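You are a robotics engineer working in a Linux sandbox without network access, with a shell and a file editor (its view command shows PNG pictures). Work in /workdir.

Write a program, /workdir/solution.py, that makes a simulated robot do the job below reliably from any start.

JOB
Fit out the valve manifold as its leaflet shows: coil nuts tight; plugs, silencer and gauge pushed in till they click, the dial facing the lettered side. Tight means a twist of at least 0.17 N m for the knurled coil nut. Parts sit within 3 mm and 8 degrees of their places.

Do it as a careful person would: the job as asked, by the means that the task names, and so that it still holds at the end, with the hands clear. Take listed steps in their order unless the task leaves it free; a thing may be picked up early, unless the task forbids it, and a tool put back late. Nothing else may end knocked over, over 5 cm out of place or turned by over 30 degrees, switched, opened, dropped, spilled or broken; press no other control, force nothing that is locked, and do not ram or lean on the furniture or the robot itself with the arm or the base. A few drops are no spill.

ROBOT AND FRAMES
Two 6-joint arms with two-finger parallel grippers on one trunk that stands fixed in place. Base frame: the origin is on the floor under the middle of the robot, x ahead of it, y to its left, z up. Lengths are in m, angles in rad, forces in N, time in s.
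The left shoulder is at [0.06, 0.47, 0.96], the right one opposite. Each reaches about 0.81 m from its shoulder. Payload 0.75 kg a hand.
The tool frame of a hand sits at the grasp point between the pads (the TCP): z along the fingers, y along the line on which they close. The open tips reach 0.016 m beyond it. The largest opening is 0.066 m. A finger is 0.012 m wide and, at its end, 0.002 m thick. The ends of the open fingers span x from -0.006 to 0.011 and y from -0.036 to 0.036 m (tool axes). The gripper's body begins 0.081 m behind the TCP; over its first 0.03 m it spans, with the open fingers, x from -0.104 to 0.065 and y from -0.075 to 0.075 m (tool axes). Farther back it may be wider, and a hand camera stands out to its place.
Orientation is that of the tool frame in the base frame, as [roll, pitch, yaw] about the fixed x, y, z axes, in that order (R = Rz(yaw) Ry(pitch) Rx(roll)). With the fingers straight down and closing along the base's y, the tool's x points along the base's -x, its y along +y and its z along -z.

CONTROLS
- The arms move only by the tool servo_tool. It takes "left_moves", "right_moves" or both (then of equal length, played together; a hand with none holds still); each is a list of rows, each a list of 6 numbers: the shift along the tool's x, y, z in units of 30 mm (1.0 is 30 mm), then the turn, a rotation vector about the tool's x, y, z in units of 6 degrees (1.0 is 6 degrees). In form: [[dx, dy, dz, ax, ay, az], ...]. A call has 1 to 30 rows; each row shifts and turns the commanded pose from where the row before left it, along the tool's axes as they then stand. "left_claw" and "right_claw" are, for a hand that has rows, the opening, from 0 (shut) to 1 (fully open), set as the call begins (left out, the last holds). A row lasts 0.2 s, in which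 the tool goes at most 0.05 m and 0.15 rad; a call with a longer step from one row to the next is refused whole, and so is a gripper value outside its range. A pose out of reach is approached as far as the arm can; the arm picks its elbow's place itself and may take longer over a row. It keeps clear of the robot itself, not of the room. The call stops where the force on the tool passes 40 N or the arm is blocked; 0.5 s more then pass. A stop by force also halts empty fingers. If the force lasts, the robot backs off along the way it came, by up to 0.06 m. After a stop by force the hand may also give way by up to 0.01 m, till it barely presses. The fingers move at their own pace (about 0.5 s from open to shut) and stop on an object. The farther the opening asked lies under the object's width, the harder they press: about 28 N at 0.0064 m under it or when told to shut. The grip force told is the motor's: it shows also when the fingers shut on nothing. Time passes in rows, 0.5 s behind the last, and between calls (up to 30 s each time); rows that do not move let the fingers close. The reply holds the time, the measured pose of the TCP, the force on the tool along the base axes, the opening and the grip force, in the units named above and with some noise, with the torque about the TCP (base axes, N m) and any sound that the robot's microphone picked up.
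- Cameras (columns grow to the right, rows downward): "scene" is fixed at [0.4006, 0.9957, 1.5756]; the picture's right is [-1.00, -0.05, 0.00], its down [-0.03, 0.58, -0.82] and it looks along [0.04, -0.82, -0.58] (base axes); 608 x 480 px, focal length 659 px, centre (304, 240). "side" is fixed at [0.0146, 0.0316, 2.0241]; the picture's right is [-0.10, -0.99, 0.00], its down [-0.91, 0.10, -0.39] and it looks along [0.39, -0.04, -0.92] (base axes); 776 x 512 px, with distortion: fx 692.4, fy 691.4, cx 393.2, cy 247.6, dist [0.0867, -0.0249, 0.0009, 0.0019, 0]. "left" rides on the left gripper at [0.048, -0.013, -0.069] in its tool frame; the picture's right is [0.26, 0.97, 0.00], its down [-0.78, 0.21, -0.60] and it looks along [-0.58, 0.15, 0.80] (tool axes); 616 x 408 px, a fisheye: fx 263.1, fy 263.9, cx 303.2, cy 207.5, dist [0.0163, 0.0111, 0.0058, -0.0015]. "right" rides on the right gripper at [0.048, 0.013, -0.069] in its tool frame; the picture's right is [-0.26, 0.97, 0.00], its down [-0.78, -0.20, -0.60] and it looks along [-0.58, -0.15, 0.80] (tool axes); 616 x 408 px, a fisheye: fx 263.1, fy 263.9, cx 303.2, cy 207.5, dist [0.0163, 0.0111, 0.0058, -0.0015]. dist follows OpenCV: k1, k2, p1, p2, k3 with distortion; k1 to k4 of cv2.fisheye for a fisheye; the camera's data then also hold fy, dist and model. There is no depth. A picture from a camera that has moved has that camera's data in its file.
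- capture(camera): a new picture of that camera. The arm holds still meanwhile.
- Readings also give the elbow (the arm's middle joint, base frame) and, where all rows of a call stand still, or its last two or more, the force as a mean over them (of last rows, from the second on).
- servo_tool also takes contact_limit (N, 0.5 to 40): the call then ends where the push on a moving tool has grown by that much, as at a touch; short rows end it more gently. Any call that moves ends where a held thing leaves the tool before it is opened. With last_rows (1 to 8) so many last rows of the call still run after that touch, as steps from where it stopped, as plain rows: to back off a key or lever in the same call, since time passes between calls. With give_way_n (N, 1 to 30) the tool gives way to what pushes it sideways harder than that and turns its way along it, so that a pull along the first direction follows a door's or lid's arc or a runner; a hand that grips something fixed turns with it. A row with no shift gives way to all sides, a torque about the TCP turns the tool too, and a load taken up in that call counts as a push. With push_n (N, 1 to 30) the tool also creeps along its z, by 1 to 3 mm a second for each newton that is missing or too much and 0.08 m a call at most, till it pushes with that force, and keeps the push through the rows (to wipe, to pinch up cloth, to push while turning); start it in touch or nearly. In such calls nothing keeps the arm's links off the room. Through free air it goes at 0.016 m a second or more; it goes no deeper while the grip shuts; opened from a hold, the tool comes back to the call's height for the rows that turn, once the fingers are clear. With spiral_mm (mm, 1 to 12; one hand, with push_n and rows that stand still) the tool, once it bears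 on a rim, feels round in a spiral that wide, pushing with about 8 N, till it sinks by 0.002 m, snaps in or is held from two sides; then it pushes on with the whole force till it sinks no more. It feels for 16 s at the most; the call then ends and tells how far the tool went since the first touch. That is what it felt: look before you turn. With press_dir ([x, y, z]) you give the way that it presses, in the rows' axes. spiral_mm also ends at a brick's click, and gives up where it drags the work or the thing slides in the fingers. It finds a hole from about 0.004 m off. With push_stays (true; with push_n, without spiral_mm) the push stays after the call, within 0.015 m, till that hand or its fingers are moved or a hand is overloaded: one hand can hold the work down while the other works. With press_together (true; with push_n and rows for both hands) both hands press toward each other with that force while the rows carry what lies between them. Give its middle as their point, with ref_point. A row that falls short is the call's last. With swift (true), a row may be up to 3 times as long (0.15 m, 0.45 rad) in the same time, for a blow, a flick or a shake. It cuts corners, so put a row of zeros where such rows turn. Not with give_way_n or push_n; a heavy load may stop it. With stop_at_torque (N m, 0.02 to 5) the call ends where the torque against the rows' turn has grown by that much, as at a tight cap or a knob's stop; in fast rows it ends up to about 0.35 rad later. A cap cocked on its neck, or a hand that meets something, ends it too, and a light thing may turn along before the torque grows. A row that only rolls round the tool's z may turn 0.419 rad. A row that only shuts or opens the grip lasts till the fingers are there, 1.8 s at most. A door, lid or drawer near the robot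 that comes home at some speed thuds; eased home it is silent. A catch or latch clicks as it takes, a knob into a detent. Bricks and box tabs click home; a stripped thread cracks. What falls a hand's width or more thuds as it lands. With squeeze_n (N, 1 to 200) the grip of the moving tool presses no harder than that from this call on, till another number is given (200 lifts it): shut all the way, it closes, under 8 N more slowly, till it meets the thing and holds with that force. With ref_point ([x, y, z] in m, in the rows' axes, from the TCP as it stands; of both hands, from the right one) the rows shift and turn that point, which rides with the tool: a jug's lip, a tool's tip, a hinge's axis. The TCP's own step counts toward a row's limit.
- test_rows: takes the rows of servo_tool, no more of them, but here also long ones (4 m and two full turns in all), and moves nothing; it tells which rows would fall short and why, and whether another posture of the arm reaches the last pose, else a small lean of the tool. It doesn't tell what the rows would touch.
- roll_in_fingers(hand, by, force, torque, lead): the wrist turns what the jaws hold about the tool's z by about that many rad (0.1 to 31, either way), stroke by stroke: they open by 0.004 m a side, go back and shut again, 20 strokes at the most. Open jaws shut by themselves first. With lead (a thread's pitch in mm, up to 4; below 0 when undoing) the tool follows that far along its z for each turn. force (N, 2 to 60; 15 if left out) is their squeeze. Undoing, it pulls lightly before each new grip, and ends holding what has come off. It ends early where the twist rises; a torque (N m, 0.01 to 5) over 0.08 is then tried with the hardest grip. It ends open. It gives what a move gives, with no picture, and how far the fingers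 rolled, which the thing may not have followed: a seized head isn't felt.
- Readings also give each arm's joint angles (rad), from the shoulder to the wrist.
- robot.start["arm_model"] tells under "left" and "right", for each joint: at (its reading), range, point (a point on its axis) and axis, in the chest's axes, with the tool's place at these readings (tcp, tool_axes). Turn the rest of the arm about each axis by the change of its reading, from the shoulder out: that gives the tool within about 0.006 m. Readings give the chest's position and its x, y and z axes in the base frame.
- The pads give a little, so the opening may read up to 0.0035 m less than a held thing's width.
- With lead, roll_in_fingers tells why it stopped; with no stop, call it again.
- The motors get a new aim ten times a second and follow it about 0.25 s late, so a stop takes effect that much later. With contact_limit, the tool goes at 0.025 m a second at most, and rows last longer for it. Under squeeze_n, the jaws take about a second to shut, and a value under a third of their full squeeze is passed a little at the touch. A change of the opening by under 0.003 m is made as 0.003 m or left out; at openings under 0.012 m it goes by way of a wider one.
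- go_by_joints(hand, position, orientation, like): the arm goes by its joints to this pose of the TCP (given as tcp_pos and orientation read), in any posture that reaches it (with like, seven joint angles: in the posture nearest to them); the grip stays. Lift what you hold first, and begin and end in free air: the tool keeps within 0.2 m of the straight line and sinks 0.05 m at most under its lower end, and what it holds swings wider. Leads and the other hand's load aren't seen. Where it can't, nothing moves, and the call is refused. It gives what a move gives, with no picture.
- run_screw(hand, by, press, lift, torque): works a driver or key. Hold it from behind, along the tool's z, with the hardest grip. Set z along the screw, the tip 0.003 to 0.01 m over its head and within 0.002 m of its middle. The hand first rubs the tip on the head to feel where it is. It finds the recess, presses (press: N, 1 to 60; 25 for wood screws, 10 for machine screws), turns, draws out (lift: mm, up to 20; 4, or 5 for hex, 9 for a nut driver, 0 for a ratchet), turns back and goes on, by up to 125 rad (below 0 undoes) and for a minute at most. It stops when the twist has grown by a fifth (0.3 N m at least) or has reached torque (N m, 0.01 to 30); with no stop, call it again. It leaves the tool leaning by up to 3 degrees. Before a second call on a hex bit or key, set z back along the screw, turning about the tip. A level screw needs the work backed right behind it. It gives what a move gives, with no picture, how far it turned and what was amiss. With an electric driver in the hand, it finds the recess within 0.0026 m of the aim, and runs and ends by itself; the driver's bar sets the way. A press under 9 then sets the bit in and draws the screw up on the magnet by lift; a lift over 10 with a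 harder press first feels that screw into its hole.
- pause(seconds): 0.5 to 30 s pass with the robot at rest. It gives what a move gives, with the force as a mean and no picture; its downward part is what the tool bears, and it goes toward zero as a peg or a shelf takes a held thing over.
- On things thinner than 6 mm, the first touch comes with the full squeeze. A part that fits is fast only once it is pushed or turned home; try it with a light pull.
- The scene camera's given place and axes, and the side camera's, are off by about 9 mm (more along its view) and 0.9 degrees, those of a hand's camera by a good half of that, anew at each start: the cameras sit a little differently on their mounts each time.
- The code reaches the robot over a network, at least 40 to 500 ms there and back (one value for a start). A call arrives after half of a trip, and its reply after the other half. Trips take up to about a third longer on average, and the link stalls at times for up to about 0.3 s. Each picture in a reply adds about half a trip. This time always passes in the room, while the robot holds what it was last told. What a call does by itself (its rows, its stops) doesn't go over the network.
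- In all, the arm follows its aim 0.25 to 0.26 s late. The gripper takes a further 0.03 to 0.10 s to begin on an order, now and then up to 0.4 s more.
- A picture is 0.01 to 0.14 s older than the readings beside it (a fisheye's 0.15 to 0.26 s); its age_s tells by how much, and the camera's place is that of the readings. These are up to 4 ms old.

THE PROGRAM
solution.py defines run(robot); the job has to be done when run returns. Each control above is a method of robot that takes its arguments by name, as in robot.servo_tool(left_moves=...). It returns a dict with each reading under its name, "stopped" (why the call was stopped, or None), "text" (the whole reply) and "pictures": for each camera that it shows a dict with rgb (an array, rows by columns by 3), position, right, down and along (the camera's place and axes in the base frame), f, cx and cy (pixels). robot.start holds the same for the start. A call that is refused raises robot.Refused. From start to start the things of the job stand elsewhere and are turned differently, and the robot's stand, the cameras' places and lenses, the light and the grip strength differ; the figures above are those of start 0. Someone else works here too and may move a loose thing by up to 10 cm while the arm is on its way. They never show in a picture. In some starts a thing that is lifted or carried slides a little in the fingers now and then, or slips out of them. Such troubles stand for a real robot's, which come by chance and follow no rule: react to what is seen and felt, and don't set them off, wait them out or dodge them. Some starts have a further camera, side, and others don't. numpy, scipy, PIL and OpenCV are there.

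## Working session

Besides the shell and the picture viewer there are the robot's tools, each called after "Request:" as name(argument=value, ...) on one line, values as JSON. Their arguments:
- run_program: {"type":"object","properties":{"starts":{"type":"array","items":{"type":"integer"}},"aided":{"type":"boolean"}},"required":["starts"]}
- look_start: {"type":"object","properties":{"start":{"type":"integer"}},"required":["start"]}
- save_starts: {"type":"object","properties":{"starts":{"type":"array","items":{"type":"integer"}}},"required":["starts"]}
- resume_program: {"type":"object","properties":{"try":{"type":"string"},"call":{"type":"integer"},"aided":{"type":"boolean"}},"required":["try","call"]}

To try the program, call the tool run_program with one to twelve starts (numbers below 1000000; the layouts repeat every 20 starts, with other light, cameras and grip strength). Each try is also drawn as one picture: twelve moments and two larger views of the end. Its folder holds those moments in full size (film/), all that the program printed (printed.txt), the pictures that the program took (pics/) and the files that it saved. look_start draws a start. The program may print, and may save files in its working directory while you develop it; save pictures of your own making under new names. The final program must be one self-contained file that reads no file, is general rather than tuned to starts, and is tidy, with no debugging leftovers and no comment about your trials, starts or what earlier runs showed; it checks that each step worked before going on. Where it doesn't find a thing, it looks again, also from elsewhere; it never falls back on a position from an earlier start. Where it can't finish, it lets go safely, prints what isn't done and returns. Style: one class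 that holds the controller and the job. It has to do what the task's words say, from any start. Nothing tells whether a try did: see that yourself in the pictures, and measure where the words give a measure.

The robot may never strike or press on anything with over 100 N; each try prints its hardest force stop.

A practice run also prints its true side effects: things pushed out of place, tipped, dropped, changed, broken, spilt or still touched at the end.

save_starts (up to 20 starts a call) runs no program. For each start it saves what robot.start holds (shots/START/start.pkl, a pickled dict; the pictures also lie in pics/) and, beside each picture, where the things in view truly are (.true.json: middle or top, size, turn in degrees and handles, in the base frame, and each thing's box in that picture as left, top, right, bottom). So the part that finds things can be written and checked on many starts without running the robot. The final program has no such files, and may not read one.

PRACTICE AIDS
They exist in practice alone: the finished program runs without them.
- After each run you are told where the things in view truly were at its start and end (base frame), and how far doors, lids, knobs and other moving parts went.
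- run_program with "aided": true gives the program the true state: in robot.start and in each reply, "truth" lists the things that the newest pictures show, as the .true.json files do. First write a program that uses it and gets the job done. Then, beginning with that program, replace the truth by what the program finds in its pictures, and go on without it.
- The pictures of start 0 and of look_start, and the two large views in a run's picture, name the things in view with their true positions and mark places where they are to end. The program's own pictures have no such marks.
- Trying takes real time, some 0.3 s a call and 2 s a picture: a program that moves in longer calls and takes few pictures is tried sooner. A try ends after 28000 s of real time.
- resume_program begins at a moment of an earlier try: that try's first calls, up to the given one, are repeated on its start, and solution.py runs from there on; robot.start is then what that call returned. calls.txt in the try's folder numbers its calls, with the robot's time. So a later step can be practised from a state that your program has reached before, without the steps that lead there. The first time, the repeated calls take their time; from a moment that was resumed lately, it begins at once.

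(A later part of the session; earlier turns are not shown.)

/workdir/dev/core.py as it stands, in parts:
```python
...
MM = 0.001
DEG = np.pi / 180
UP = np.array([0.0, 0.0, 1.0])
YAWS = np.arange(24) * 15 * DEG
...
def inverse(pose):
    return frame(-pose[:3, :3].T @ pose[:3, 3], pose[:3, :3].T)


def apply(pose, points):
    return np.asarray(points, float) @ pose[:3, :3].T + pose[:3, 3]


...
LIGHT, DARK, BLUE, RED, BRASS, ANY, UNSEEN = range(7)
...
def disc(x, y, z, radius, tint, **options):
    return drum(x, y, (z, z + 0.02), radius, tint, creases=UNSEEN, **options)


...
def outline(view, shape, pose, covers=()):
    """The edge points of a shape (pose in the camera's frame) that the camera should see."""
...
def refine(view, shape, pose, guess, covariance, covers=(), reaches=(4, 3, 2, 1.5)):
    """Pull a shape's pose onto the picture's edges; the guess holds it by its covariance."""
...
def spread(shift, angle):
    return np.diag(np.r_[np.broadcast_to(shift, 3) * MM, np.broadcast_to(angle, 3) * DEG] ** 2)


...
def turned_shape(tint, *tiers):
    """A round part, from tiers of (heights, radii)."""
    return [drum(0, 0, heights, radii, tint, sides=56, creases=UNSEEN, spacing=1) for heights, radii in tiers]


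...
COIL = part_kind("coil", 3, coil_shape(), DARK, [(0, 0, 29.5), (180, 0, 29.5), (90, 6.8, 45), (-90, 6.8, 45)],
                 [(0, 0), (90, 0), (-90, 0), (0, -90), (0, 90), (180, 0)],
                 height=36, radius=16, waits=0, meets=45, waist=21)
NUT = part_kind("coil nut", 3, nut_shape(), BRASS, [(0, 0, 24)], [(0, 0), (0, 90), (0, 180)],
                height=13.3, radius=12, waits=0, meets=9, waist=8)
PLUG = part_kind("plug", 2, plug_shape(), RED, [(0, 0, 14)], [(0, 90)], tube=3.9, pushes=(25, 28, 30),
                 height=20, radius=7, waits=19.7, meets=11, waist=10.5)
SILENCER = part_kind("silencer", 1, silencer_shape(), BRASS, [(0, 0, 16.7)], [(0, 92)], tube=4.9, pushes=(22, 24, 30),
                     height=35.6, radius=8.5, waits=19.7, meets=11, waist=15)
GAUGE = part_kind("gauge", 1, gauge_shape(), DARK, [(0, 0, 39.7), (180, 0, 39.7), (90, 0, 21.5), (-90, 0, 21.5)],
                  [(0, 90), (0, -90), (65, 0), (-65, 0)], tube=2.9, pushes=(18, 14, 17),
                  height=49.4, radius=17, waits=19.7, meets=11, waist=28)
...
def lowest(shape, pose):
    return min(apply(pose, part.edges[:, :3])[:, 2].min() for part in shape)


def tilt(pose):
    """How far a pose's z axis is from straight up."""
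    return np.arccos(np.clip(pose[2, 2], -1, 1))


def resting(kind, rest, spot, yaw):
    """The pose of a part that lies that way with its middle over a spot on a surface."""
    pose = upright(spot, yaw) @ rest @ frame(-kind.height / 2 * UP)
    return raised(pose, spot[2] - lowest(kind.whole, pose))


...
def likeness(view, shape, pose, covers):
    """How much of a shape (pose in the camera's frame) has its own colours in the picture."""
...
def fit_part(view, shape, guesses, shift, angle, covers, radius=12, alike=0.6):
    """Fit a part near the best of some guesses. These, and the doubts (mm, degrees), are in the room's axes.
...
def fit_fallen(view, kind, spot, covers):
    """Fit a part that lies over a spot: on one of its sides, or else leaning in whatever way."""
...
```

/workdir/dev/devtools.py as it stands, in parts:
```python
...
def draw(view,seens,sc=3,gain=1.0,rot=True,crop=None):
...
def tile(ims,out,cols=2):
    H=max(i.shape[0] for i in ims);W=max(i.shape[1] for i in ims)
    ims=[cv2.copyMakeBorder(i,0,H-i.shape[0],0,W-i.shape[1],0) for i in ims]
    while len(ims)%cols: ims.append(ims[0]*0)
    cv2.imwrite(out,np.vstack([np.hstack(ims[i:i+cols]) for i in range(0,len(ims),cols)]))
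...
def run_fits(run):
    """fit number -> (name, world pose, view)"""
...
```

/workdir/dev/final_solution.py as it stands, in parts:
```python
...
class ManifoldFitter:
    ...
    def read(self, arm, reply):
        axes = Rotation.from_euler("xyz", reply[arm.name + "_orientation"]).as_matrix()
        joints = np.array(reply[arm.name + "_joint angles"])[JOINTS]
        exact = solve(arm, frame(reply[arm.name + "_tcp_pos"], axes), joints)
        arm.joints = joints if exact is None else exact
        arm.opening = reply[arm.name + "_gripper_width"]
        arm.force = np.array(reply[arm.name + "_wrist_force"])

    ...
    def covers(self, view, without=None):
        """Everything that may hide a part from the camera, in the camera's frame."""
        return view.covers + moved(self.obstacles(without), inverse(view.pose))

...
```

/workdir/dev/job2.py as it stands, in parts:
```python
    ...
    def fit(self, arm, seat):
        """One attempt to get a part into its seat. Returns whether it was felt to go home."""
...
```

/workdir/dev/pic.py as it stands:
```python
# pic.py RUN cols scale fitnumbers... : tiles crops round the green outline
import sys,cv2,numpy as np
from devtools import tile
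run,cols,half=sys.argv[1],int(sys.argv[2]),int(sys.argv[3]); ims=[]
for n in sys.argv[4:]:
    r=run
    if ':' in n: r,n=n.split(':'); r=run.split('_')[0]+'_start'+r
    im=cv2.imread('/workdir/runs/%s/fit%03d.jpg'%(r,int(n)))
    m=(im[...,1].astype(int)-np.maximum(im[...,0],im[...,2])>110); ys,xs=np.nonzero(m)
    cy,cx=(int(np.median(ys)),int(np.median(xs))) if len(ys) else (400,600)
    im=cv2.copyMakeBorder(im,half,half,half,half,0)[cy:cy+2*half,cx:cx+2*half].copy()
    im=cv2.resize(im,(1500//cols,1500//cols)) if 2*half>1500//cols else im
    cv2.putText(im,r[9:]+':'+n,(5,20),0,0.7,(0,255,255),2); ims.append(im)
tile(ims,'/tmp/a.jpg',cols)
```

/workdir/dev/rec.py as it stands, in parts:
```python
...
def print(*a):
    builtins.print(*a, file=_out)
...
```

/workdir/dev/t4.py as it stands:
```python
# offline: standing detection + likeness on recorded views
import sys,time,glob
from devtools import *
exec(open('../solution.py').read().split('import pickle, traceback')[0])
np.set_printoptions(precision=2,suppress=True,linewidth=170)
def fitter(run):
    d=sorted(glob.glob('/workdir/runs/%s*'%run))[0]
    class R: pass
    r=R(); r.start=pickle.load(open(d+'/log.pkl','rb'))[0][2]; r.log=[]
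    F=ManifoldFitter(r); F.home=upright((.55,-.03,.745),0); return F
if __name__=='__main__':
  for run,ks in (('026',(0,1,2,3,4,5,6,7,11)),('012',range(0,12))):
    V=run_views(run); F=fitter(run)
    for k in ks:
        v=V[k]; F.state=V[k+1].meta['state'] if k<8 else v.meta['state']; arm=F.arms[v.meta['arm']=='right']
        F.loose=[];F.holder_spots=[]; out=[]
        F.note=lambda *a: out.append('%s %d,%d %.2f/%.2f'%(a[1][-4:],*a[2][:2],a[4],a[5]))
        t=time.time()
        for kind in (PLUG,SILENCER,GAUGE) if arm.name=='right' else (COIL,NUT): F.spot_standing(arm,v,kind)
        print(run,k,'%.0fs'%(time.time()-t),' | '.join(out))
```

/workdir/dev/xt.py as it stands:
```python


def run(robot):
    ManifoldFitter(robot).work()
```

```bash
cd /workdir/dev; cp job2.py job2_c14a.py; cp job1.py job1_c13.py; cp ctl.py ctl_c13.py; cp det.py det_c13.py; cp geo.py geo_c13.py; sed -n 1,90p geo.py; grep -n "^spot\|^fit0[6-9]\|DROP\|^fitting" ../runs/052_start120/dbg.txt | cut -c1-170 | sed -n '20,120p'
```

```text
"""Fit out a valve manifold: coils, coil nuts, blanking plugs, silencer and gauge."""
from collections import Counter
from functools import lru_cache
from itertools import permutations, product
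from types import SimpleNamespace as Record

import cv2
import numpy as np
from scipy.ndimage import map_coordinates
from scipy.spatial.transform import Rotation

MM = 0.001
DEG = np.pi / 180
UP = np.array([0.0, 0.0, 1.0])
YAWS = np.arange(24) * 15 * DEG


# ---------------------------------------------------------------- rigid motions

def turn(vector):
    return cv2.Rodrigues(np.asarray(vector, float))[0]


def turn_of(matrix):
    return Rotation.from_matrix(matrix).as_rotvec()


def frame(position=(0, 0, 0), axes=None):
    pose = np.eye(4)
    pose[:3, 3] = position
    if axes is not None:
        pose[:3, :3] = axes
    return pose


def inverse(pose):
    return frame(-pose[:3, :3].T @ pose[:3, 3], pose[:3, :3].T)


def apply(pose, points):
    return np.asarray(points, float) @ pose[:3, :3].T + pose[:3, 3]


def nudge(step):
    """The pose that a small shift and turn (six numbers) stand for."""
    return frame(step[:3], turn(step[3:]))


def step_of(pose):
    return np.r_[pose[:3, 3], turn_of(pose[:3, :3])]


def unit(vectors):
    return vectors / np.maximum(np.linalg.norm(vectors, axis=-1, keepdims=True), 1e-12)


def wrap(angle, period=2 * np.pi):
    return (angle + period / 2) % period - period / 2


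def heading(pose):
    return np.arctan2(pose[1, 0], pose[0, 0])


def raised(pose, height):
    return frame(height * UP) @ pose


def upright(position, yaw):
    return frame(position, turn([0, 0, yaw]))


def untwisted(pose, like):
    """The pose, turned about its own z axis so as to come nearest to another."""
    return pose @ upright((0, 0, 0), heading(inverse(pose) @ like))


# ---------------------------------------------------------------- pictures

def make_view(picture):
    """A picture with its lens, its reported place and its colour channels."""
    rgb = np.asarray(picture["rgb"], np.float32)
    red, green, blue = cv2.split(cv2.GaussianBlur(rgb, (0, 0), 0.7))
    grey = (red + green + blue) / 3
    channels = np.stack([grey, -grey, blue - red, red - green, (red + green) / 2 - blue, grey])
    axes = np.array([picture["right"], picture["down"], picture["along"]], float).T
    view = Record(
        rgb=rgb, grey=grey, channels=channels, size=np.array(grey.shape[::-1]),
        focal=np.array([picture["f"], picture.get("fy", picture["f"])]),
        centre=np.array([picture["cx"], picture["cy"]]), model=picture.get("model"),
475:fit068 coil nut sup 0.97  155 [ 444.27 -160.82  748.29] [ 0.18 -0.66  0.07]
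477:fit069 coil nut sup 0.91  154 [ 443.64 -160.94  748.99] [ 0.04 -0.65 -0.36]
483:fit070 held coil nut sup 0.97  102 [ 422.9  -312.99  774.8 ] [ 0.66 -0.56  0.28]
492:fit071 manifold sup 0.76  552 [405.27 105.8  747.03] [-0.38 -0.31 -0.35]
497:fit072 manifold sup 0.76  541 [404.14 107.18 747.08] [ 0.53 -0.08 -0.79]
553:fit073 manifold sup 0.78  548 [408.12 -54.89 746.53] [-0.16 -0.29  1.29]
558:fit074 manifold sup 0.76  583 [406.16 -55.31 745.96] [ 0.36 -0.08  0.79]
592:fit075 manifold sup 0.79  553 [ 405.89 -102.26  745.87] [-0.23 -0.02  2.02]
599:fit076 coil nut sup 0.8  167 [ 430.51 -312.41  749.9 ] [  97.64   13.7  -134.37]
600:spot coil nut [ 430.51 -312.41  749.9 ] 71.97 0.8 0 167
603:fit077 coil nut sup 0.53  203 [ 415.41 -317.07  756.58] [-12.47 111.99   7.63]
605:fit078 coil nut sup 0.43  202 [ 414.46 -316.25  757.45] [ -9.53 106.02   6.55]
611:fit079 held coil nut sup 0.43  171 [ 421.51 -316.37  782.6 ] [-22.4   84.01  24.09]
619:fit080 coil nut sup 0.39  156 [ 414.65 -320.36  754.48] [-23.07  85.97  23.95]
620:fitting the coil nut 3: the coil nut isn't where it was
625:fit081 coil nut sup 0.82  170 [ 433.05 -311.46  748.64] [  98.96   16.32 -132.67]
626:spot coil nut [ 433.05 -311.46  748.64] 73.56 0.82 0 170
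629:fit082 coil nut sup 0.5  203 [ 416.31 -316.76  757.77] [-14.46 110.84   9.25]
631:fit083 coil nut sup 0.38  199 [ 415.94 -316.12  756.62] [-11.27 103.66   8.5 ]
639:fit084 held coil nut sup 0.43  147 [ 421.84 -316.36  785.9 ] [-22.6   84.46  23.66]
647:fit085 coil nut sup 0.44  154 [ 413.01 -319.9   754.92] [-23.13  85.    24.23]
648:fitting the coil nut 3: the coil nut isn't where it was
653:fit086 coil nut sup 0.8  168 [ 430.77 -310.94  749.86] [  98.68   16.58 -131.5 ]
654:spot coil nut [ 430.77 -310.94  749.86] 73.82 0.8 0 168
657:fit087 coil nut sup 0.5  204 [ 414.68 -316.35  757.07] [-15.85 109.04  10.72]
659:fit088 coil nut sup 0.34  199 [ 414.67 -316.78  757.  ] [-15.11 102.7   11.77]
665:fit089 held coil nut sup 0.45  164 [ 419.79 -316.5   784.65] [-21.75  83.29  23.98]
673:fit090 coil nut sup 0.37  155 [ 416.22 -319.56  755.82] [-23.68  85.7   24.51]
674:fitting the coil nut 3: the coil nut isn't where it was
679:fit091 coil nut sup 0.8  167 [ 433.77 -311.18  749.41] [  98.64   13.05 -133.93]
680:spot coil nut [ 433.77 -311.18  749.41] 72.66 0.8 0 167
683:fit092 coil nut sup 0.48  202 [ 417.85 -315.37  756.78] [ -7.18 110.19   3.55]
685:fit093 coil nut sup 0.37  200 [ 417.67 -316.12  757.07] [-14.13 104.87  10.82]
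691:fit094 held coil nut sup 0.45  172 [ 419.78 -316.33  783.63] [-22.25  83.28  24.37]
699:fit095 coil nut sup 0.4  157 [ 414.76 -320.49  755.02] [-22.54  85.31  23.58]
700:fitting the coil nut 3: the coil nut isn't where it was
705:fit096 coil nut sup 0.76  164 [ 431.36 -309.34  734.73] [ 27.69   1.2  -88.82]
706:spot coil nut [ 431.36 -309.34  734.73] 24.97 0.76 0 164
709:fit097 coil nut sup 0.39  155 [ 429.1  -311.87  742.32] [ 13.99 -22.85  28.58]
711:fit098 coil nut sup 0.47  154 [ 431.2  -306.79  740.88] [ 11.77 -21.98  26.95]
714:fitting the coil nut 3: the fingers didn't get round the coil nut
719:fit099 coil nut sup 0.26  155 [ 440.65 -303.7   733.97] [ 15.16 -22.43  30.02]
720:fitting the coil nut 3: the coil nut isn't where it was
726:spot coil nut [ 432.39 -311.9   748.88] 74.19 0.86 0 171
748:fitting the coil nut 3: the coil nut isn't where it was
754:spot coil nut [ 432.26 -311.29  749.16] 73.82 0.85 0 168
774:fitting the coil nut 3: the coil nut isn't where it was
780:spot coil nut [ 431.42 -310.89  748.95] 73.61 0.85 0 168
800:fitting the coil nut 3: the coil nut isn't where it was
```

```bash
cd /workdir/dev; sh mk.sh job1.py job2.py xt.py; sed -n 150,279p geo.py; python3 pic.py 052_start120 3 150 76 77 81; cat vis.py | sed -n 1,221p
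```

```text
    anchors = np.vstack([foot, foot[:1], head[:1]])
    normals *= np.sign(np.sum(normals * (anchors - middle), 1))[:, None]
    rows = []
    for i, j in enumerate(following):
        for a, b, other, smooth in ((foot[i], foot[j], -2, False), (head[i], head[j], -1, False),
                                    (foot[j], head[j], j, round_sides)):
            count = int(np.linalg.norm(b - a) / (spacing * MM) + 0.47)
            if other < 0 and round_sides:
                count = max(count, 1)
            for share in (np.arange(count) + 0.5) / max(count, 1):
                rows.append(np.r_[a + share * (b - a), unit(b - a), normals[i], normals[other],
                                  tint, UNSEEN if smooth else creases])
    planes = np.c_[normals, np.sum(normals * anchors, 1)]
    return Record(edges=np.array(rows).reshape(-1, 14), planes=planes, middle=middle, tint=tint,
                  radius=np.linalg.norm(np.vstack([foot, head]) - middle, axis=1).max())


def box(x, y, z, tint, **options):
    corners = [(x[0], y[0]), (x[1], y[0]), (x[1], y[1]), (x[0], y[1])]
    return solid([c + (z[0],) for c in corners], [c + (z[1],) for c in corners], tint, **options)


def drum(x, y, z, radius, tint, sides=32, lying=False, **options):
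    """A cylinder or cone along z; lying, it runs along x, and x is then its height."""
    angles = (np.arange(sides) + 0.5) * 2 * np.pi / sides
    rims = [np.c_[x + r * np.cos(angles), y + r * np.sin(angles), np.full(sides, level)]
            for r, level in zip(np.broadcast_to(radius, 2), z)]
    return solid(*[rim[:, ::-1] if lying else rim for rim in rims], tint, round_sides=sides > 8, **options)


def disc(x, y, z, radius, tint, **options):
    return drum(x, y, (z, z + 0.02), radius, tint, creases=UNSEEN, **options)


def moved(shape, pose):
    """The solids of a shape, carried into another frame."""
    axes, result = pose[:3, :3], []
    for part in shape:
        edges = part.edges.copy()
        edges[:, :12] = (edges[:, :12].reshape(-1, 3) @ axes.T).reshape(-1, 12)
        edges[:, :3] += pose[:3, 3]
        normals = part.planes[:, :3] @ axes.T
        result.append(Record(edges=edges, planes=np.c_[normals, part.planes[:, 3] + normals @ pose[:3, 3]],
                             middle=apply(pose, part.middle), radius=part.radius, tint=part.tint))
    return result


def entry(part, eye, sights, margin=0.0):
    """At what multiple of each sight from the eye it enters a solid, grown by a margin; infinite if it misses."""
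    rate = sights @ part.planes[:, :3].T
    share = (part.planes[:, 3] + margin - part.planes[:, :3] @ eye) / np.where(rate == 0, 1e-12, rate)
    enter = np.where(rate < 0, share, 0).max(1, initial=0)
    return np.where(enter < np.where(rate >= 0, share, np.inf).min(1, initial=np.inf), enter, np.inf)


def depths(shape, eye, sights, margin):
    """At what multiple of each sight from the eye it first enters one of the solids."""
    result, directions = np.full(len(sights), np.inf), unit(sights)
    for part in shape:
        offset = part.middle - eye
        near = np.flatnonzero(offset @ offset - (directions @ offset) ** 2 < (part.radius + 2 * abs(margin)) ** 2)
        result[near] = np.minimum(result[near], entry(part, eye, sights[near], margin))
    return result


def hidden(shape, eye, points, margin=-0.05 * MM):
    """Which points the solids, grown by a margin, hide from the eye."""
    return depths(shape, eye, points - eye, margin) < 1


def clearance(shape, others, most=10 * MM):
    """About how far two groups of solids stay apart, up to the most that matters."""
    gap = most
    for one in shape:
        for other in others:
            if np.linalg.norm(one.middle - other.middle) - one.radius - other.radius < gap:
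                gap = min(gap, *[(a.edges[::2, :3] @ b.planes[:, :3].T - b.planes[:, 3]).max(1).min()
                                 for a, b in ((one, other), (other, one))])
    return gap


def outline(view, shape, pose, covers=()):
    """The edge points of a shape (pose in the camera's frame) that the camera should see."""
    eye = inverse(pose)[:3, 3]
    edges = np.vstack([part.edges for part in shape])
    first = np.sum(edges[:, 6:9] * (eye - edges[:, :3]), 1) > 0
    second = np.sum(edges[:, 9:12] * (eye - edges[:, :3]), 1) > 0
    tints = np.where(first & second, edges[:, 13], edges[:, 12]).astype(int)
    keep = np.flatnonzero((first | second) & (tints != UNSEEN))
    keep = keep[in_picture(view, project(view, apply(pose, edges[keep, :3])))]
    keep = keep[~hidden(shape, eye, edges[keep, :3])]
    keep = keep[~hidden(covers, np.zeros(3), apply(pose, edges[keep, :3]), 1.0 * MM)]
    edges, tints = edges[keep], tints[keep]
    points = edges[:, :3]
    pixels = project(view, apply(pose, points))
    along = unit(project(view, apply(pose, points + 0.1 * MM * edges[:, 3:6])) - pixels)
    outward = project(view, apply(pose, points + 0.1 * MM * (edges[:, 6:9] + edges[:, 9:12]))) - pixels
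    normals = along[:, ::-1] * [1, -1]
    normals *= np.where(np.sum(normals * outward, 1) < 0, -1, 1)[:, None]
    distinct = np.ones(len(points), bool)
    for tint in (RED, BRASS):
        own = np.flatnonzero(tints == tint)
        if len(own):
            beyond = eye + 2 * rays(view, pixels[own] + 1.5 * normals[own]) @ pose[:3, :3]
            distinct[own] = ~hidden([part for part in shape if part.tint == tint], eye, beyond)
    return Record(points=points[distinct], pixels=pixels[distinct], normals=normals[distinct], tints=tints[distinct])


def edge_strength(view, seen, offsets):
    """How well the picture shows each expected edge, at offsets along its normal."""
    spots = seen.pixels[:, None] + seen.normals[:, None] * np.r_[offsets - 0.75, offsets + 0.75][:, None]
    layers = np.broadcast_to(seen.tints[:, None], spots.shape[:2])
    values = map_coordinates(view.channels, [layers, spots[..., 1], spots[..., 0]], order=1, mode="nearest")
    drop = values[:, :len(offsets)] - values[:, len(offsets):]
    drop = np.where(layers[:, :1] == ANY, np.abs(drop), drop)
    return drop / map_coordinates(view.contrast, seen.pixels.T[::-1], order=1, mode="nearest")[:, None]


def match_edges(view, seen, reach):
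    """For each expected edge point: how far off the picture's edge lies, and how clear it is."""
    offsets = np.arange(-reach - 0.5, reach + 0.51, 0.5)
    strength = edge_strength(view, seen, offsets)
    inner = strength[:, 1:-1]
    peaks = (inner >= strength[:, :-2]) & (inner > strength[:, 2:]) & (inner > 0.7)
    merit = np.where(peaks, np.sqrt(np.abs(inner)) * np.exp(-0.5 * (offsets[1:-1] / reach) ** 2), 0)
    best = merit.argmax(1) + 1
    index = np.arange(len(best))
    before, top, after = (strength[index, best + k] for k in (-1, 0, 1))
    fine = 0.25 * (before - after) / np.minimum(before - 2 * top + after, -1e-6)
    return offsets[best] + np.clip(fine, -0.25, 0.25), np.where(merit.max(1) > 0, np.clip(top / 3, 0, 1), 0)


# ---------------------------------------------------------------- fitting shapes to pictures

def pixel_rates(view, seen, pose):
    """How far each edge point moves along its normal for each small move of the shape."""
    points = apply(pose, seen.points)
    rates = np.stack([np.sum((project(view, points + 1e-5 * axis) - seen.pixels) * seen.normals, 1)
                      for axis in pose[:3, :3].T], 1) / 1e-5
    return np.c_[rates, np.cross(seen.points, rates)]


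def refine(view, shape, pose, guess, covariance, covers=(), reaches=(4, 3, 2, 1.5)):
    """Pull a shape's pose onto the picture's edges; the guess holds it by its covariance."""
    prior = np.linalg.inv(covariance)
    for reach in reaches:
        seen = outline(view, shape, pose, covers)
        count = len(seen.points)
        if count < 12:
            return Record(pose=guess, covariance=covariance, support=0.0, count=count)
        offsets, clarity = match_edges(view, seen, reach)
        rates = pixel_rates(view, seen, pose)
        drift, step = step_of(inverse(guess) @ pose), np.zeros(6)
        for width in (reach, reach / 2, max(reach / 4, 0.5)):
            weights = clarity / (1 + ((offsets - rates @ step) / width) ** 2) ** 2
            evidence = rates.T @ (rates * weights[:, None])
            step = np.linalg.solve(evidence + prior, rates.T @ (weights * offsets) - prior @ drift)
        support = float(np.mean(np.minimum(2 * clarity, 1) * (np.abs(offsets - rates @ step) < 0.9)))
        pose = pose @ nudge(step)
    return Record(pose=pose, covariance=np.linalg.inv(evidence + prior), support=support, count=count)


def slopes(view):
    if not hasattr(view, "slopes"):
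        smooth = [cv2.GaussianBlur(channel, (0, 0), 1.2) for channel in view.channels]
        view.slopes = np.stack([np.stack(np.gradient(s)[::-1], -1) / view.contrast[..., None] for s in smooth])
    return view.slopes


def slide(view, shape, pose, radius, covers=(), keep=1):
    """The best few poses that a shift across the picture, by up to radius pixels, gives."""
    seen = outline(view, shape, pose, covers)
    if len(seen.points) < 12:
        return []
    some = slice(None, None, len(seen.points) // 300 + 1)
    steps = np.arange(-(radius // 2), radius // 2 + 1) * 2
    shifts = np.stack(np.meshgrid(steps, steps), -1)
    spots = np.clip(np.rint(seen.pixels[some] + shifts[:, :, None]).astype(int), 0, view.size - 1)
    drop = -np.sum(slopes(view)[seen.tints[some], spots[..., 1], spots[..., 0]] * seen.normals[some], -1)
    scores = np.clip(np.where(seen.tints[some] == ANY, 0.5 * np.abs(drop), drop), -0.3, 1).mean(-1).astype(np.float32)
    peaks = np.argwhere(scores >= cv2.dilate(scores, np.ones((5, 5), np.uint8)))
    peaks = sorted(peaks, key=lambda peak: -scores[tuple(peak)])[:keep]
    middle = apply(pose, seen.points.mean(0))
    aim = project(view, middle)
    return [(scores[tuple(peak)],
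             frame(rays(view, aim + shifts[tuple(peak)]) * np.linalg.norm(middle) - middle) @ pose) for peak in peaks]


def locate(view, shape, guess, covariance, covers=(), radius=12, variants=None, tries=2, **options):
    """Search round a guess (or variants of it) and refine the likeliest matches."""
    found = [match for pose in variants or [guess] for match in slide(view, shape, pose, radius, covers, tries)]
    found = [pose for _, pose in sorted(found, key=lambda match: -match[0])[:tries]] or [guess]
    fits = [refine(view, shape, pose, guess, covariance, covers, **options) for pose in found]
    return max(fits, key=lambda fit: fit.support)


def spread(shift, angle):
    return np.diag(np.r_[np.broadcast_to(shift, 3) * MM, np.broadcast_to(angle, 3) * DEG] ** 2)


# ---------------------------------------------------------------- the kit, in mm

PORTS = {"P": (-30, 66, 3), "A": (-30, 18, 4), "B": (-30, -24, 4), "R": (-30, -66, 5)}
STEMS = [(22, 56), (22, 0), (22, -56)]
BLOCK_TOP, PORT_TOP, STEM_TOP = 40, 51.3, 85
DIAL, NEEDLE = np.array([-11.3, 0, 29.5]), -45.6 * DEG  # the gauge's dial: its middle, and where its needle rests
HOLDER_RIM = np.array([25, 29, 0]) * MM  # how far the holder of the push-in parts reaches beyond them


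def manifold_shape():
    shape = [box((-54, 54), (-108, 108), (0, 7.8), DARK, creases=UNSEEN, spacing=3),
             box((-47.7, 47.5), (-87.8, 87.8), (7.8, BLOCK_TOP), ANY, spacing=3),
             box((-9, 9), (87.8, 100), (15, 32), UNSEEN, creases=UNSEEN)]
    for x, y, bore in PORTS.values():
        shape += [drum(x, y, (BLOCK_TOP, 49.5), bore + 4.3, ANY, sides=20, creases=UNSEEN),
                  drum(x, y, (49.5, PORT_TOP), bore + 5.2, BLUE, creases=UNSEEN),
                  disc(x, y, PORT_TOP, bore + 0.2, ANY, sides=16)]
    for x, y in STEMS:
        shape += [drum(x, y, (BLOCK_TOP, 73.8), 6.4, ANY, creases=UNSEEN),
                  drum(x, y, (73.8, 76), (6.4, 3), UNSEEN, sides=12, creases=UNSEEN),
                  drum(x, y, (76, STEM_TOP), 3, ANY, sides=12, creases=UNSEEN)]
        shape += [box((x - 13.7, x + 13.7), (y + side * 16, y + side * 20), (BLOCK_TOP, 44), DARK, creases=UNSEEN)
                  for side in (-1, 1)]
    return shape


def finger_shape(opening):
    """Both fingers in the tool's frame: the wedges that show sharp edges, and the bulk behind."""
    shape = []
    for side in (1, -1):
        def section(x, y, z):
            return [(a, side * (opening / MM / 2 + b), z)
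                    for a, b in ((x[0], y[0]), (x[1], y[0]), (x[1], y[1]), (x[0], y[1]))]
        root = section((-22.6, 19), (5.75, 26.7), -40)
        wedge = solid(section((-2.1, 7.8), (0.05, 1.7), 16.6), root, DARK, creases=UNSEEN)
        wedge.edges[wedge.edges[:, 2] < -34 * MM, 12] = UNSEEN
        shape += [wedge, solid(section((-22.6, 23), (5.75, 30), -40), section((-30, 32), (7, 40), -90),
                               UNSEEN, creases=UNSEEN)]
    return shape


@lru_cache(maxsize=None)
def hand_shape(opening):
    """The fingers, the camera and the gripper's body, in the tool's frame."""
    return finger_shape(opening) + [box((28, 78), (-34, 34), (-100, -60), UNSEEN, spacing=5),
                                    box((-104, 65), (-75, 75), (-111, -81), UNSEEN, spacing=10)]


def coil_shape():
    return [box((-15.75, 15.75), (-14.75, 14.75), (0, 36.05), DARK, creases=UNSEEN),
            box((15.75, 29.3), (-11.45, 11.45), (6.2, 30.1), BRASS, creases=UNSEEN),
            box((-15.8, -15.75), (-10.2, 10.2), (12.5, 25), LIGHT, creases=UNSEEN),
            disc(0, 0, -0.02, 6.83, DARK, sides=20), disc(0, 0, 36.05, 6.83, DARK, sides=20)]


def turned_shape(tint, *tiers):
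    """A round part, from tiers of (heights, radii)."""
    return [drum(0, 0, heights, radii, tint, sides=56, creases=UNSEEN, spacing=1) for heights, radii in tiers]


def nut_shape():
    return (turned_shape(BRASS, ((0, 2.3), 8.4), ((2.3, 4), (10.5, 12)), ((4, 12), 12), ((12, 13.3), (12, 10.6)))
            + [disc(0, 0, -0.02, 8.3, ANY, sides=48), disc(0, 0, -0.04, 4.2, DARK, sides=20),
               disc(0, 0, 13.3, 4.2, DARK, sides=20)])


def plug_shape():
    return turned_shape(RED, ((0.15, 3.15), 7.8), ((3.15, 17.6), 6.4), ((17.6, 19.9), 7.86))


def silencer_shape():
    return turned_shape(BRASS, ((0, 5.8), 9.28), ((5.8, 28.65), 8.37), ((28.65, 35.6), (8.37, 5.97)))


def gauge_shape():
    return [box((-5.7, 5.7), (-5.7, 5.7), (0.1, 11), BRASS, creases=UNSEEN),
            drum(29.5, 0, (-11.1, 10.4), 19.87, DARK, sides=48, lying=True, creases=UNSEEN),
            drum(29.5, 0, (-11.15, -11.1), 18.2, LIGHT, sides=48, lying=True, creases=UNSEEN)]


def part_kind(name, count, shape, tint, grips, rests, tube=0, pushes=(), **sizes):
    """Grips: (turn, offset along x, width) for each way to take it; a round part has just one.
    Rests: the turns about x and y with which it can lie. Tube: the radius of its push-in end.
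    Pushes: the forces (N) with which to push that home, one after the other.
    Sizes: its height and half width, how high its foot waits above the mat, how far above its
    seat it first meets the manifold, and how high over its foot the fingers take it."""
    whole = shape + (turned_shape(RED if tint == RED else BRASS, ((-11, 0), tube)) if tube else [])
    return Record(name=name, count=count, shape=shape, whole=whole, tint=tint, tube=tube, pushes=pushes,
                  round=len(grips) == 1,
                  grips=[(yaw * DEG, offset * MM, width * MM) for yaw, offset, width in grips],
                  rests=[frame(axes=turn([x * DEG, y * DEG, 0])) for x, y in rests],
                  **{key: value * MM for key, value in sizes.items()})


COIL = part_kind("coil", 3, coil_shape(), DARK, [(0, 0, 29.5), (180, 0, 29.5), (90, 6.8, 45), (-90, 6.8, 45)],
                 [(0, 0), (90, 0), (-90, 0), (0, -90), (0, 90), (180, 0)],
                 height=36, radius=16, waits=0, meets=45, waist=21)
NUT = part_kind("coil nut", 3, nut_shape(), BRASS, [(0, 0, 24)], [(0, 0), (0, 90), (0, 180)],
                height=13.3, radius=12, waits=0, meets=9, waist=8)
PLUG = part_kind("plug", 2, plug_shape(), RED, [(0, 0, 14)], [(0, 90)], tube=3.9, pushes=(25, 28, 30),
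                 height=20, radius=7, waits=19.7, meets=11, waist=10.5)
SILENCER = part_kind("silencer", 1, silencer_shape(), BRASS, [(0, 0, 16.7)], [(0, 92)], tube=4.9, pushes=(22, 24, 30),
                     height=35.6, radius=8.5, waits=19.7, meets=11, waist=15)
GAUGE = part_kind("gauge", 1, gauge_shape(), DARK, [(0, 0, 39.7), (180, 0, 39.7), (90, 0, 21.5), (-90, 0, 21.5)],
                  [(0, 90), (0, -90), (65, 0), (-65, 0)], tube=2.9, pushes=(18, 14, 17),
                  height=49.4, radius=17, waits=19.7, meets=11, waist=28)


# The turns after which a part has nearly the same outline, so that only its markings tell.
COIL.flip, NUT.flip = (frame((0, 0, z * MM), turn([np.pi, 0, 0])) for z in (36.05, 15.6))
GAUGE.flip = upright((-0.7 * MM, 0, 0), np.pi)


def setups(hand):
    """The pairs of hand and station with which to go at a seat: this hand at its own station and, if that
    can't see or take the part, the other hand, and then both with the manifold out of the way."""
    return [(hand, hand), (1 - hand, hand), (hand, 1 - hand), (1 - hand, 1 - hand), (hand, hand)]


def seat_for(kind, name, x, y, z):
    return Record(kind=kind, name=name, pose=frame(np.array([x, y, z]) * MM), setups=setups(1 if kind.tube else 0),
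                  approached=False, clicked=False, filled=False)


def loose_part(kind, pose, seat=None, disturbed=False, examined=False):
    """A part that isn't fitted yet. It may sit in a seat, no longer stand as the kit had it,
    or just have been seen from close by."""
    return Record(kind=kind, pose=pose, seat=seat, disturbed=disturbed, examined=examined)


def leaflet():
    """The seats on the manifold, in the order in which the leaflet fills them."""
    seats = [seat_for(kind, "%s %d" % (kind.name, 3 - i), *STEMS[i], z)
             for kind, z in ((COIL, BLOCK_TOP + 0.5), (NUT, 77.3)) for i in (2, 1, 0)]
    return seats + [seat_for(kind, "%s in port %s" % (kind.name, port), *PORTS[port][:2], PORT_TOP + 1)
                    for kind, port in ((PLUG, "A"), (PLUG, "B"), (SILENCER, "R"), (GAUGE, "P"))]


def lowest(shape, pose):
    return min(apply(pose, part.edges[:, :3])[:, 2].min() for part in shape)


def tilt(pose):
    """How far a pose's z axis is from straight up."""
    return np.arccos(np.clip(pose[2, 2], -1, 1))


def resting(kind, rest, spot, yaw):
    """The pose of a part that lies that way with its middle over a spot on a surface."""
    pose = upright(spot, yaw) @ rest @ frame(-kind.height / 2 * UP)
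    return raised(pose, spot[2] - lowest(kind.whole, pose))
```

View /tmp/a.jpg

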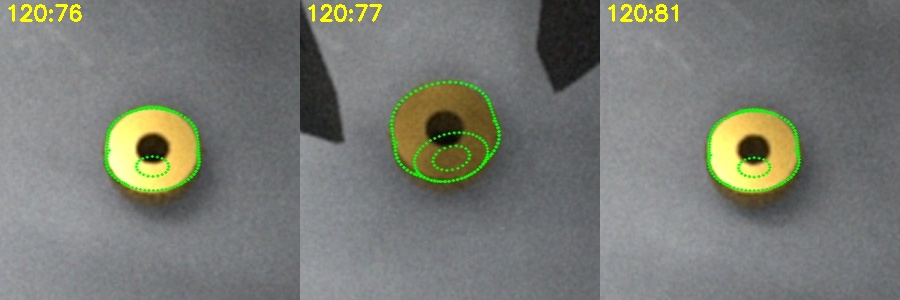

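```bash
cd /workdir/dev; nproc; cat > t30.py <<'E'
# flat against leaning hypotheses over all recorded looks at fallen parts
from t4 import *
import re,multiprocessing as mp
cv2.setNumThreads(1)
KINDS={k.name:k for k in (COIL,NUT,PLUG,SILENCER,GAUGE)}
def cases(d):
    L=open(d+'/dbg.txt').read().split('\n'); out=[]
    for i,l in enumerate(L[:-1]):
        m=re.match(r'fit(\d+) (.*) sup (\S+) ',l)
        if m and L[i+1].startswith('spot') and float(m.group(3))>0.7:
            nxt=[float(re.match(r'fit(\d+) (.*) sup (\S+) ',x).group(3)) for x in L[i+1:i+40] if re.match(r'fit\d+ %s sup'%m.group(2),x)][:2]
            out.append((int(m.group(1)),m.group(2),float(m.group(3)),nxt))
    return out
def work(d):
    run=d.split('/')[-1]; C=cases(d)[:5]
    if not C: return []
    try: FI=run_fits(run)
    except Exception as e: return []
    F=fitter(run); out=[]
    for n,name,sup,nxt in C:
        _,pose,v=FI[n]; kind=KINDS[name]; F.state=v.meta['state']; covers=F.covers(v)
        mid=apply(pose,kind.waist*UP); spot=np.r_[mid[:2],F.state[14]]
        spots=[s for s in F.spots(v,kind,covers,True) if np.linalg.norm(s[:2]-mid[:2])<25*MM]
        spot=spots[0] if spots else spot
        guesses=[resting(kind,rest,spot,yaw) for rest in kind.rests for yaw in YAWS[:1 if kind.round and abs(rest[2,2])>0.9 else None]]
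        flat=fit_part(v,kind.whole,guesses,(15,15,5),(6,6,15),covers,radius=20)
        best=fit_fallen(v,kind,spot,covers)
        out.append('%s %3d %-9s run sup %.2f tilt %3d next %s | flat %.2f m %.2f t %3d | best %.2f m %.2f t %3d | ratio %.2f'%(run,n,name,sup,tilt(pose)/DEG,nxt,flat.support,flat.merit,tilt(flat.pose)/DEG,best.support,best.merit,tilt(best.pose)/DEG,flat.merit/max(best.merit,1e-6)))
    return out
if __name__=='__main__':
    ds=[d for d in sorted(glob.glob('/workdir/runs/0[45]*_start*')) if glob.glob(d+'/dbg.txt') and glob.glob(d+'/views.pkl')]
    with mp.Pool(4) as p:
        for o in p.imap(work,ds):
            for l in o: print(l,flush=True)
E
OMP_NUM_THREADS=1 OPENBLAS_NUM_THREADS=1 timeout 560 python3 t30.py > /tmp/t30.txt; wc -l /tmp/t30.txt; awk '$NF<0.995' /tmp/t30.txt
```

```text
2
0 /tmp/t30.txt
```

```bash
cd /workdir/dev; ls ../runs | awk -F_ '{print $1}' | uniq -c | tail -16; ls ../runs/052_start120 | head -30; grep -c "^spot" ../runs/052_start120/dbg.txt; python3 - <<'E'
import sys
sys.argv=['x']
from t30 import *
d='/workdir/runs/052_start120'
print(cases(d)[:3])
FI=run_fits('052_start120')
E
```

```text
      1 037
     12 038
     12 039
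     12 040
     12 041
      1 042
      1 043
      1 044
     12 045
     12 046
      1 047
      1 048
      1 049
      1 050
     12 051
     12 052
calls.txt
ck_L.pkl
ck_R.pkl
ck_a.pkl
ck_coil1.pkl
ck_coil2.pkl
ck_coil3.pkl
ck_coilnut1.pkl
ck_coilnut2.pkl
dbg.txt
film
film.png
fit001.jpg
fit002.jpg
fit003.jpg
fit004.jpg
fit005.jpg
fit006.jpg
fit007.jpg
fit008.jpg
fit009.jpg
fit010.jpg
fit011.jpg
fit012.jpg
fit013.jpg
fit014.jpg
fit015.jpg
fit016.jpg
fit017.jpg
fit018.jpg
16
[(66, 'coil nut', 0.97, [0.81, 0.97]), (67, 'coil nut', 0.81, [0.97, 0.91]), (76, 'coil nut', 0.8, [0.53, 0.43])]
```

```bash
cd /workdir/dev; ls ../runs/052_start120 | grep -v ^fit; cat /tmp/bash_jobs.*/*/stderr 2>/dev/null | tail -3; time python3 - <<'E'
import sys
sys.argv=['x']
from t30 import *
for l in work('/workdir/runs/052_start120'): print(l)
E
```

```text
calls.txt
ck_L.pkl
ck_R.pkl
ck_a.pkl
ck_coil1.pkl
ck_coil2.pkl
ck_coil3.pkl
ck_coilnut1.pkl
ck_coilnut2.pkl
dbg.txt
film
film.png
log.pkl
pics
printed.txt
solution.py
views.pkl
052_start120  66 coil nut  run sup 0.97 tilt   3 next [0.81, 0.97] | flat 0.97 m 3.47 t   3 | best 0.97 m 3.47 t   3 | ratio 1.00
052_start120  67 coil nut  run sup 0.81 tilt   0 next [0.97, 0.91] | flat 0.81 m 2.83 t   0 | best 0.81 m 2.83 t   0 | ratio 1.00
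052_start120  76 coil nut  run sup 0.80 tilt  71 next [0.53, 0.43] | flat 0.80 m 2.66 t  71 | best 0.80 m 2.66 t  71 | ratio 1.00
052_start120  81 coil nut  run sup 0.82 tilt  73 next [0.5, 0.38] | flat 0.82 m 2.71 t  73 | best 0.82 m 2.71 t  73 | ratio 1.00
052_start120  86 coil nut  run sup 0.80 tilt  73 next [0.5, 0.34] | flat 0.80 m 2.68 t  73 | best 0.80 m 2.68 t  73 | ratio 1.00
real	0m17.762s
user	0m13.889s
sys	0m4.048s
```

```bash
cd /workdir/dev; pkill -f t30.py; cat > t31.py <<'E'
from t30 import *
run='052_start120'; FI=run_fits(run); F=fitter(run)
ims=[]
for n in (66,67,76,81,86):
    name,pose,v=FI[n]; kind=KINDS[name]; F.state=v.meta['state']; covers=F.covers(v)
    mid=apply(pose,kind.waist*UP)
    spot=[s for s in F.spots(v,kind,covers,True) if np.linalg.norm(s[:2]-mid[:2])<25*MM][0]
    for rest in kind.rests:
        guesses=[resting(kind,rest,spot,yaw) for yaw in YAWS[:1 if kind.round and abs(rest[2,2])>0.9 else None]]
        f=fit_part(v,kind.whole,guesses,(15,15,5),(6,6,15),covers,radius=20)
        like=likeness(v,kind.whole,inverse(v.pose)@f.pose,covers)
        print(n,'rest %3d'%(tilt(rest)/DEG),'sup %.2f like %.2f merit %.2f count %d tilt %d low %.1f'%(f.support,like,f.merit,f.count,tilt(f.pose)/DEG,(lowest(kind.whole,f.pose)-F.state[14])/MM))
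        ims.append(draw(v,[outline(v,kind.whole,inverse(v.pose)@f.pose,covers)],sc=4,crop=12))
tile(ims,'/tmp/a.jpg',cols=6)
E
python3 t31.py
```

```text
66 rest   0 sup 0.97 like 0.99 merit 3.47 count 171 tilt 3 low 1.0
66 rest  90 sup 0.86 like 0.94 merit 2.91 count 165 tilt 100 low -4.9
66 rest 180 sup 0.71 like 0.96 merit 2.61 count 207 tilt 178 low 3.6
67 rest   0 sup 0.81 like 0.99 merit 2.83 count 158 tilt 0 low -0.3
67 rest  90 sup 0.79 like 0.93 merit 2.66 count 170 tilt 73 low -6.6
67 rest 180 sup 0.52 like 0.98 merit 1.92 count 207 tilt 172 low 0.2
76 rest   0 sup 0.76 like 0.97 merit 2.60 count 156 tilt 1 low -0.6
76 rest  90 sup 0.80 like 0.92 merit 2.66 count 167 tilt 71 low -6.2
76 rest 180 sup 0.49 like 0.93 merit 1.75 count 217 tilt 166 low -4.8
81 rest   0 sup 0.76 like 0.97 merit 2.61 count 157 tilt 1 low -1.2
81 rest  90 sup 0.82 like 0.92 merit 2.71 count 170 tilt 73 low -7.6
81 rest 180 sup 0.59 like 0.92 merit 2.11 count 225 tilt 163 low -8.4
86 rest   0 sup 0.73 like 0.99 merit 2.54 count 158 tilt 1 low -0.4
86 rest  90 sup 0.80 like 0.93 merit 2.68 count 168 tilt 73 low -6.4
86 rest 180 sup 0.61 like 0.92 merit 2.17 count 222 tilt 163 low -7.2
```

View /tmp/a.jpg

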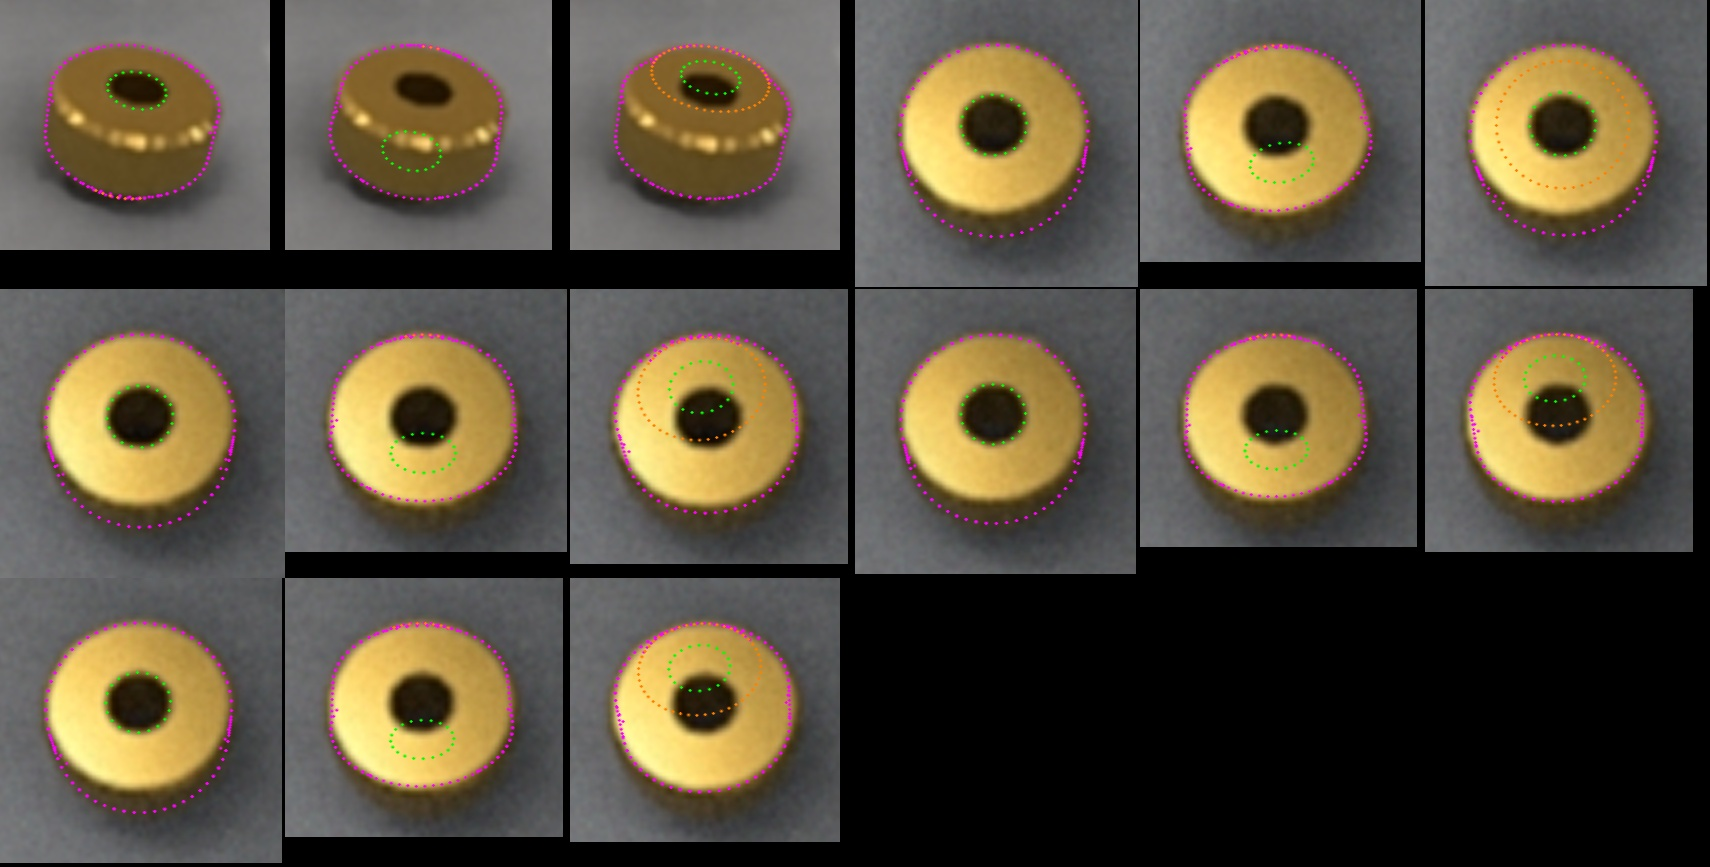

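```bash
cd /workdir/dev; cat > t32.py <<'E'
from t30 import *
def nut(sides):
    return (turned_shape(BRASS, ((0, 2.3), 8.4), ((2.3, 4), (10.5, 12)), ((4, 12), 12), ((12, 13.3), (12, 10.6)))
            + [disc(0, 0, -0.02, 8.3, ANY, sides=48), disc(0, 0, -0.04, 4.2, DARK, sides=sides), disc(0, 0, 13.3, 4.2, DARK, sides=sides)])
S=[nut(20),nut(44)]; R={}
for d in sorted(glob.glob('/workdir/runs/052_start*')+glob.glob('/workdir/runs/046_start*')[:6]):
    run=d.split('/')[-1]; FI=run_fits(run); F=fitter(run)
    for n,(name,pose,v) in FI.items():
        if 'coil nut' not in name: continue
        F.state=v.meta['state']; covers=v.covers
        o=[]
        for sh in S:
            P=inverse(v.pose)@pose
            f=refine(v,sh,P,P,spread(1.5,1.5),covers); o.append(f)
        R.setdefault(name,[]).append((o[0].support,o[1].support,np.linalg.norm((v.pose@o[0].pose-v.pose@o[1].pose)[:2,3])/MM))
for k,r in R.items():
    r=np.array(r); g=r[r[:,0]>0.6]
    print(k,len(r),len(g)); print('  sup20',np.percentile(g[:,0],[0,5,25,50,75,100])); print('  sup44',np.percentile(g[:,1],[0,5,25,50,75,100])); print('  diff',np.percentile(g[:,1]-g[:,0],[0,5,25,50,75,100]),' shift',np.percentile(g[:,2],[50,95,100]))
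E
time timeout 560 python3 t32.py
```

```text
coil nut 193 160
  sup20 [0.69 0.73 0.82 0.86 0.92 0.99]
  sup44 [0.69 0.74 0.83 0.87 0.92 0.99]
  diff [-0.11 -0.07  0.    0.01  0.02  0.05]  shift [0.03 0.1  0.27]
held coil nut 154 145
  sup20 [0.63 0.74 0.8  0.84 0.9  0.97]
  sup44 [0.62 0.77 0.82 0.86 0.91 0.97]
  diff [-0.04 -0.01  0.01  0.02  0.03  0.07]  shift [0.03 0.12 0.36]
seated coil nut 92 58
  sup20 [0.72 0.74 0.79 0.88 0.91 0.98]
  sup44 [0.73 0.75 0.81 0.89 0.92 0.98]
  diff [-0.02 -0.01  0.    0.01  0.02  0.04]  shift [0.02 0.05 0.22]
real	1m50.152s
user	1m30.705s
sys	0m18.667s
```

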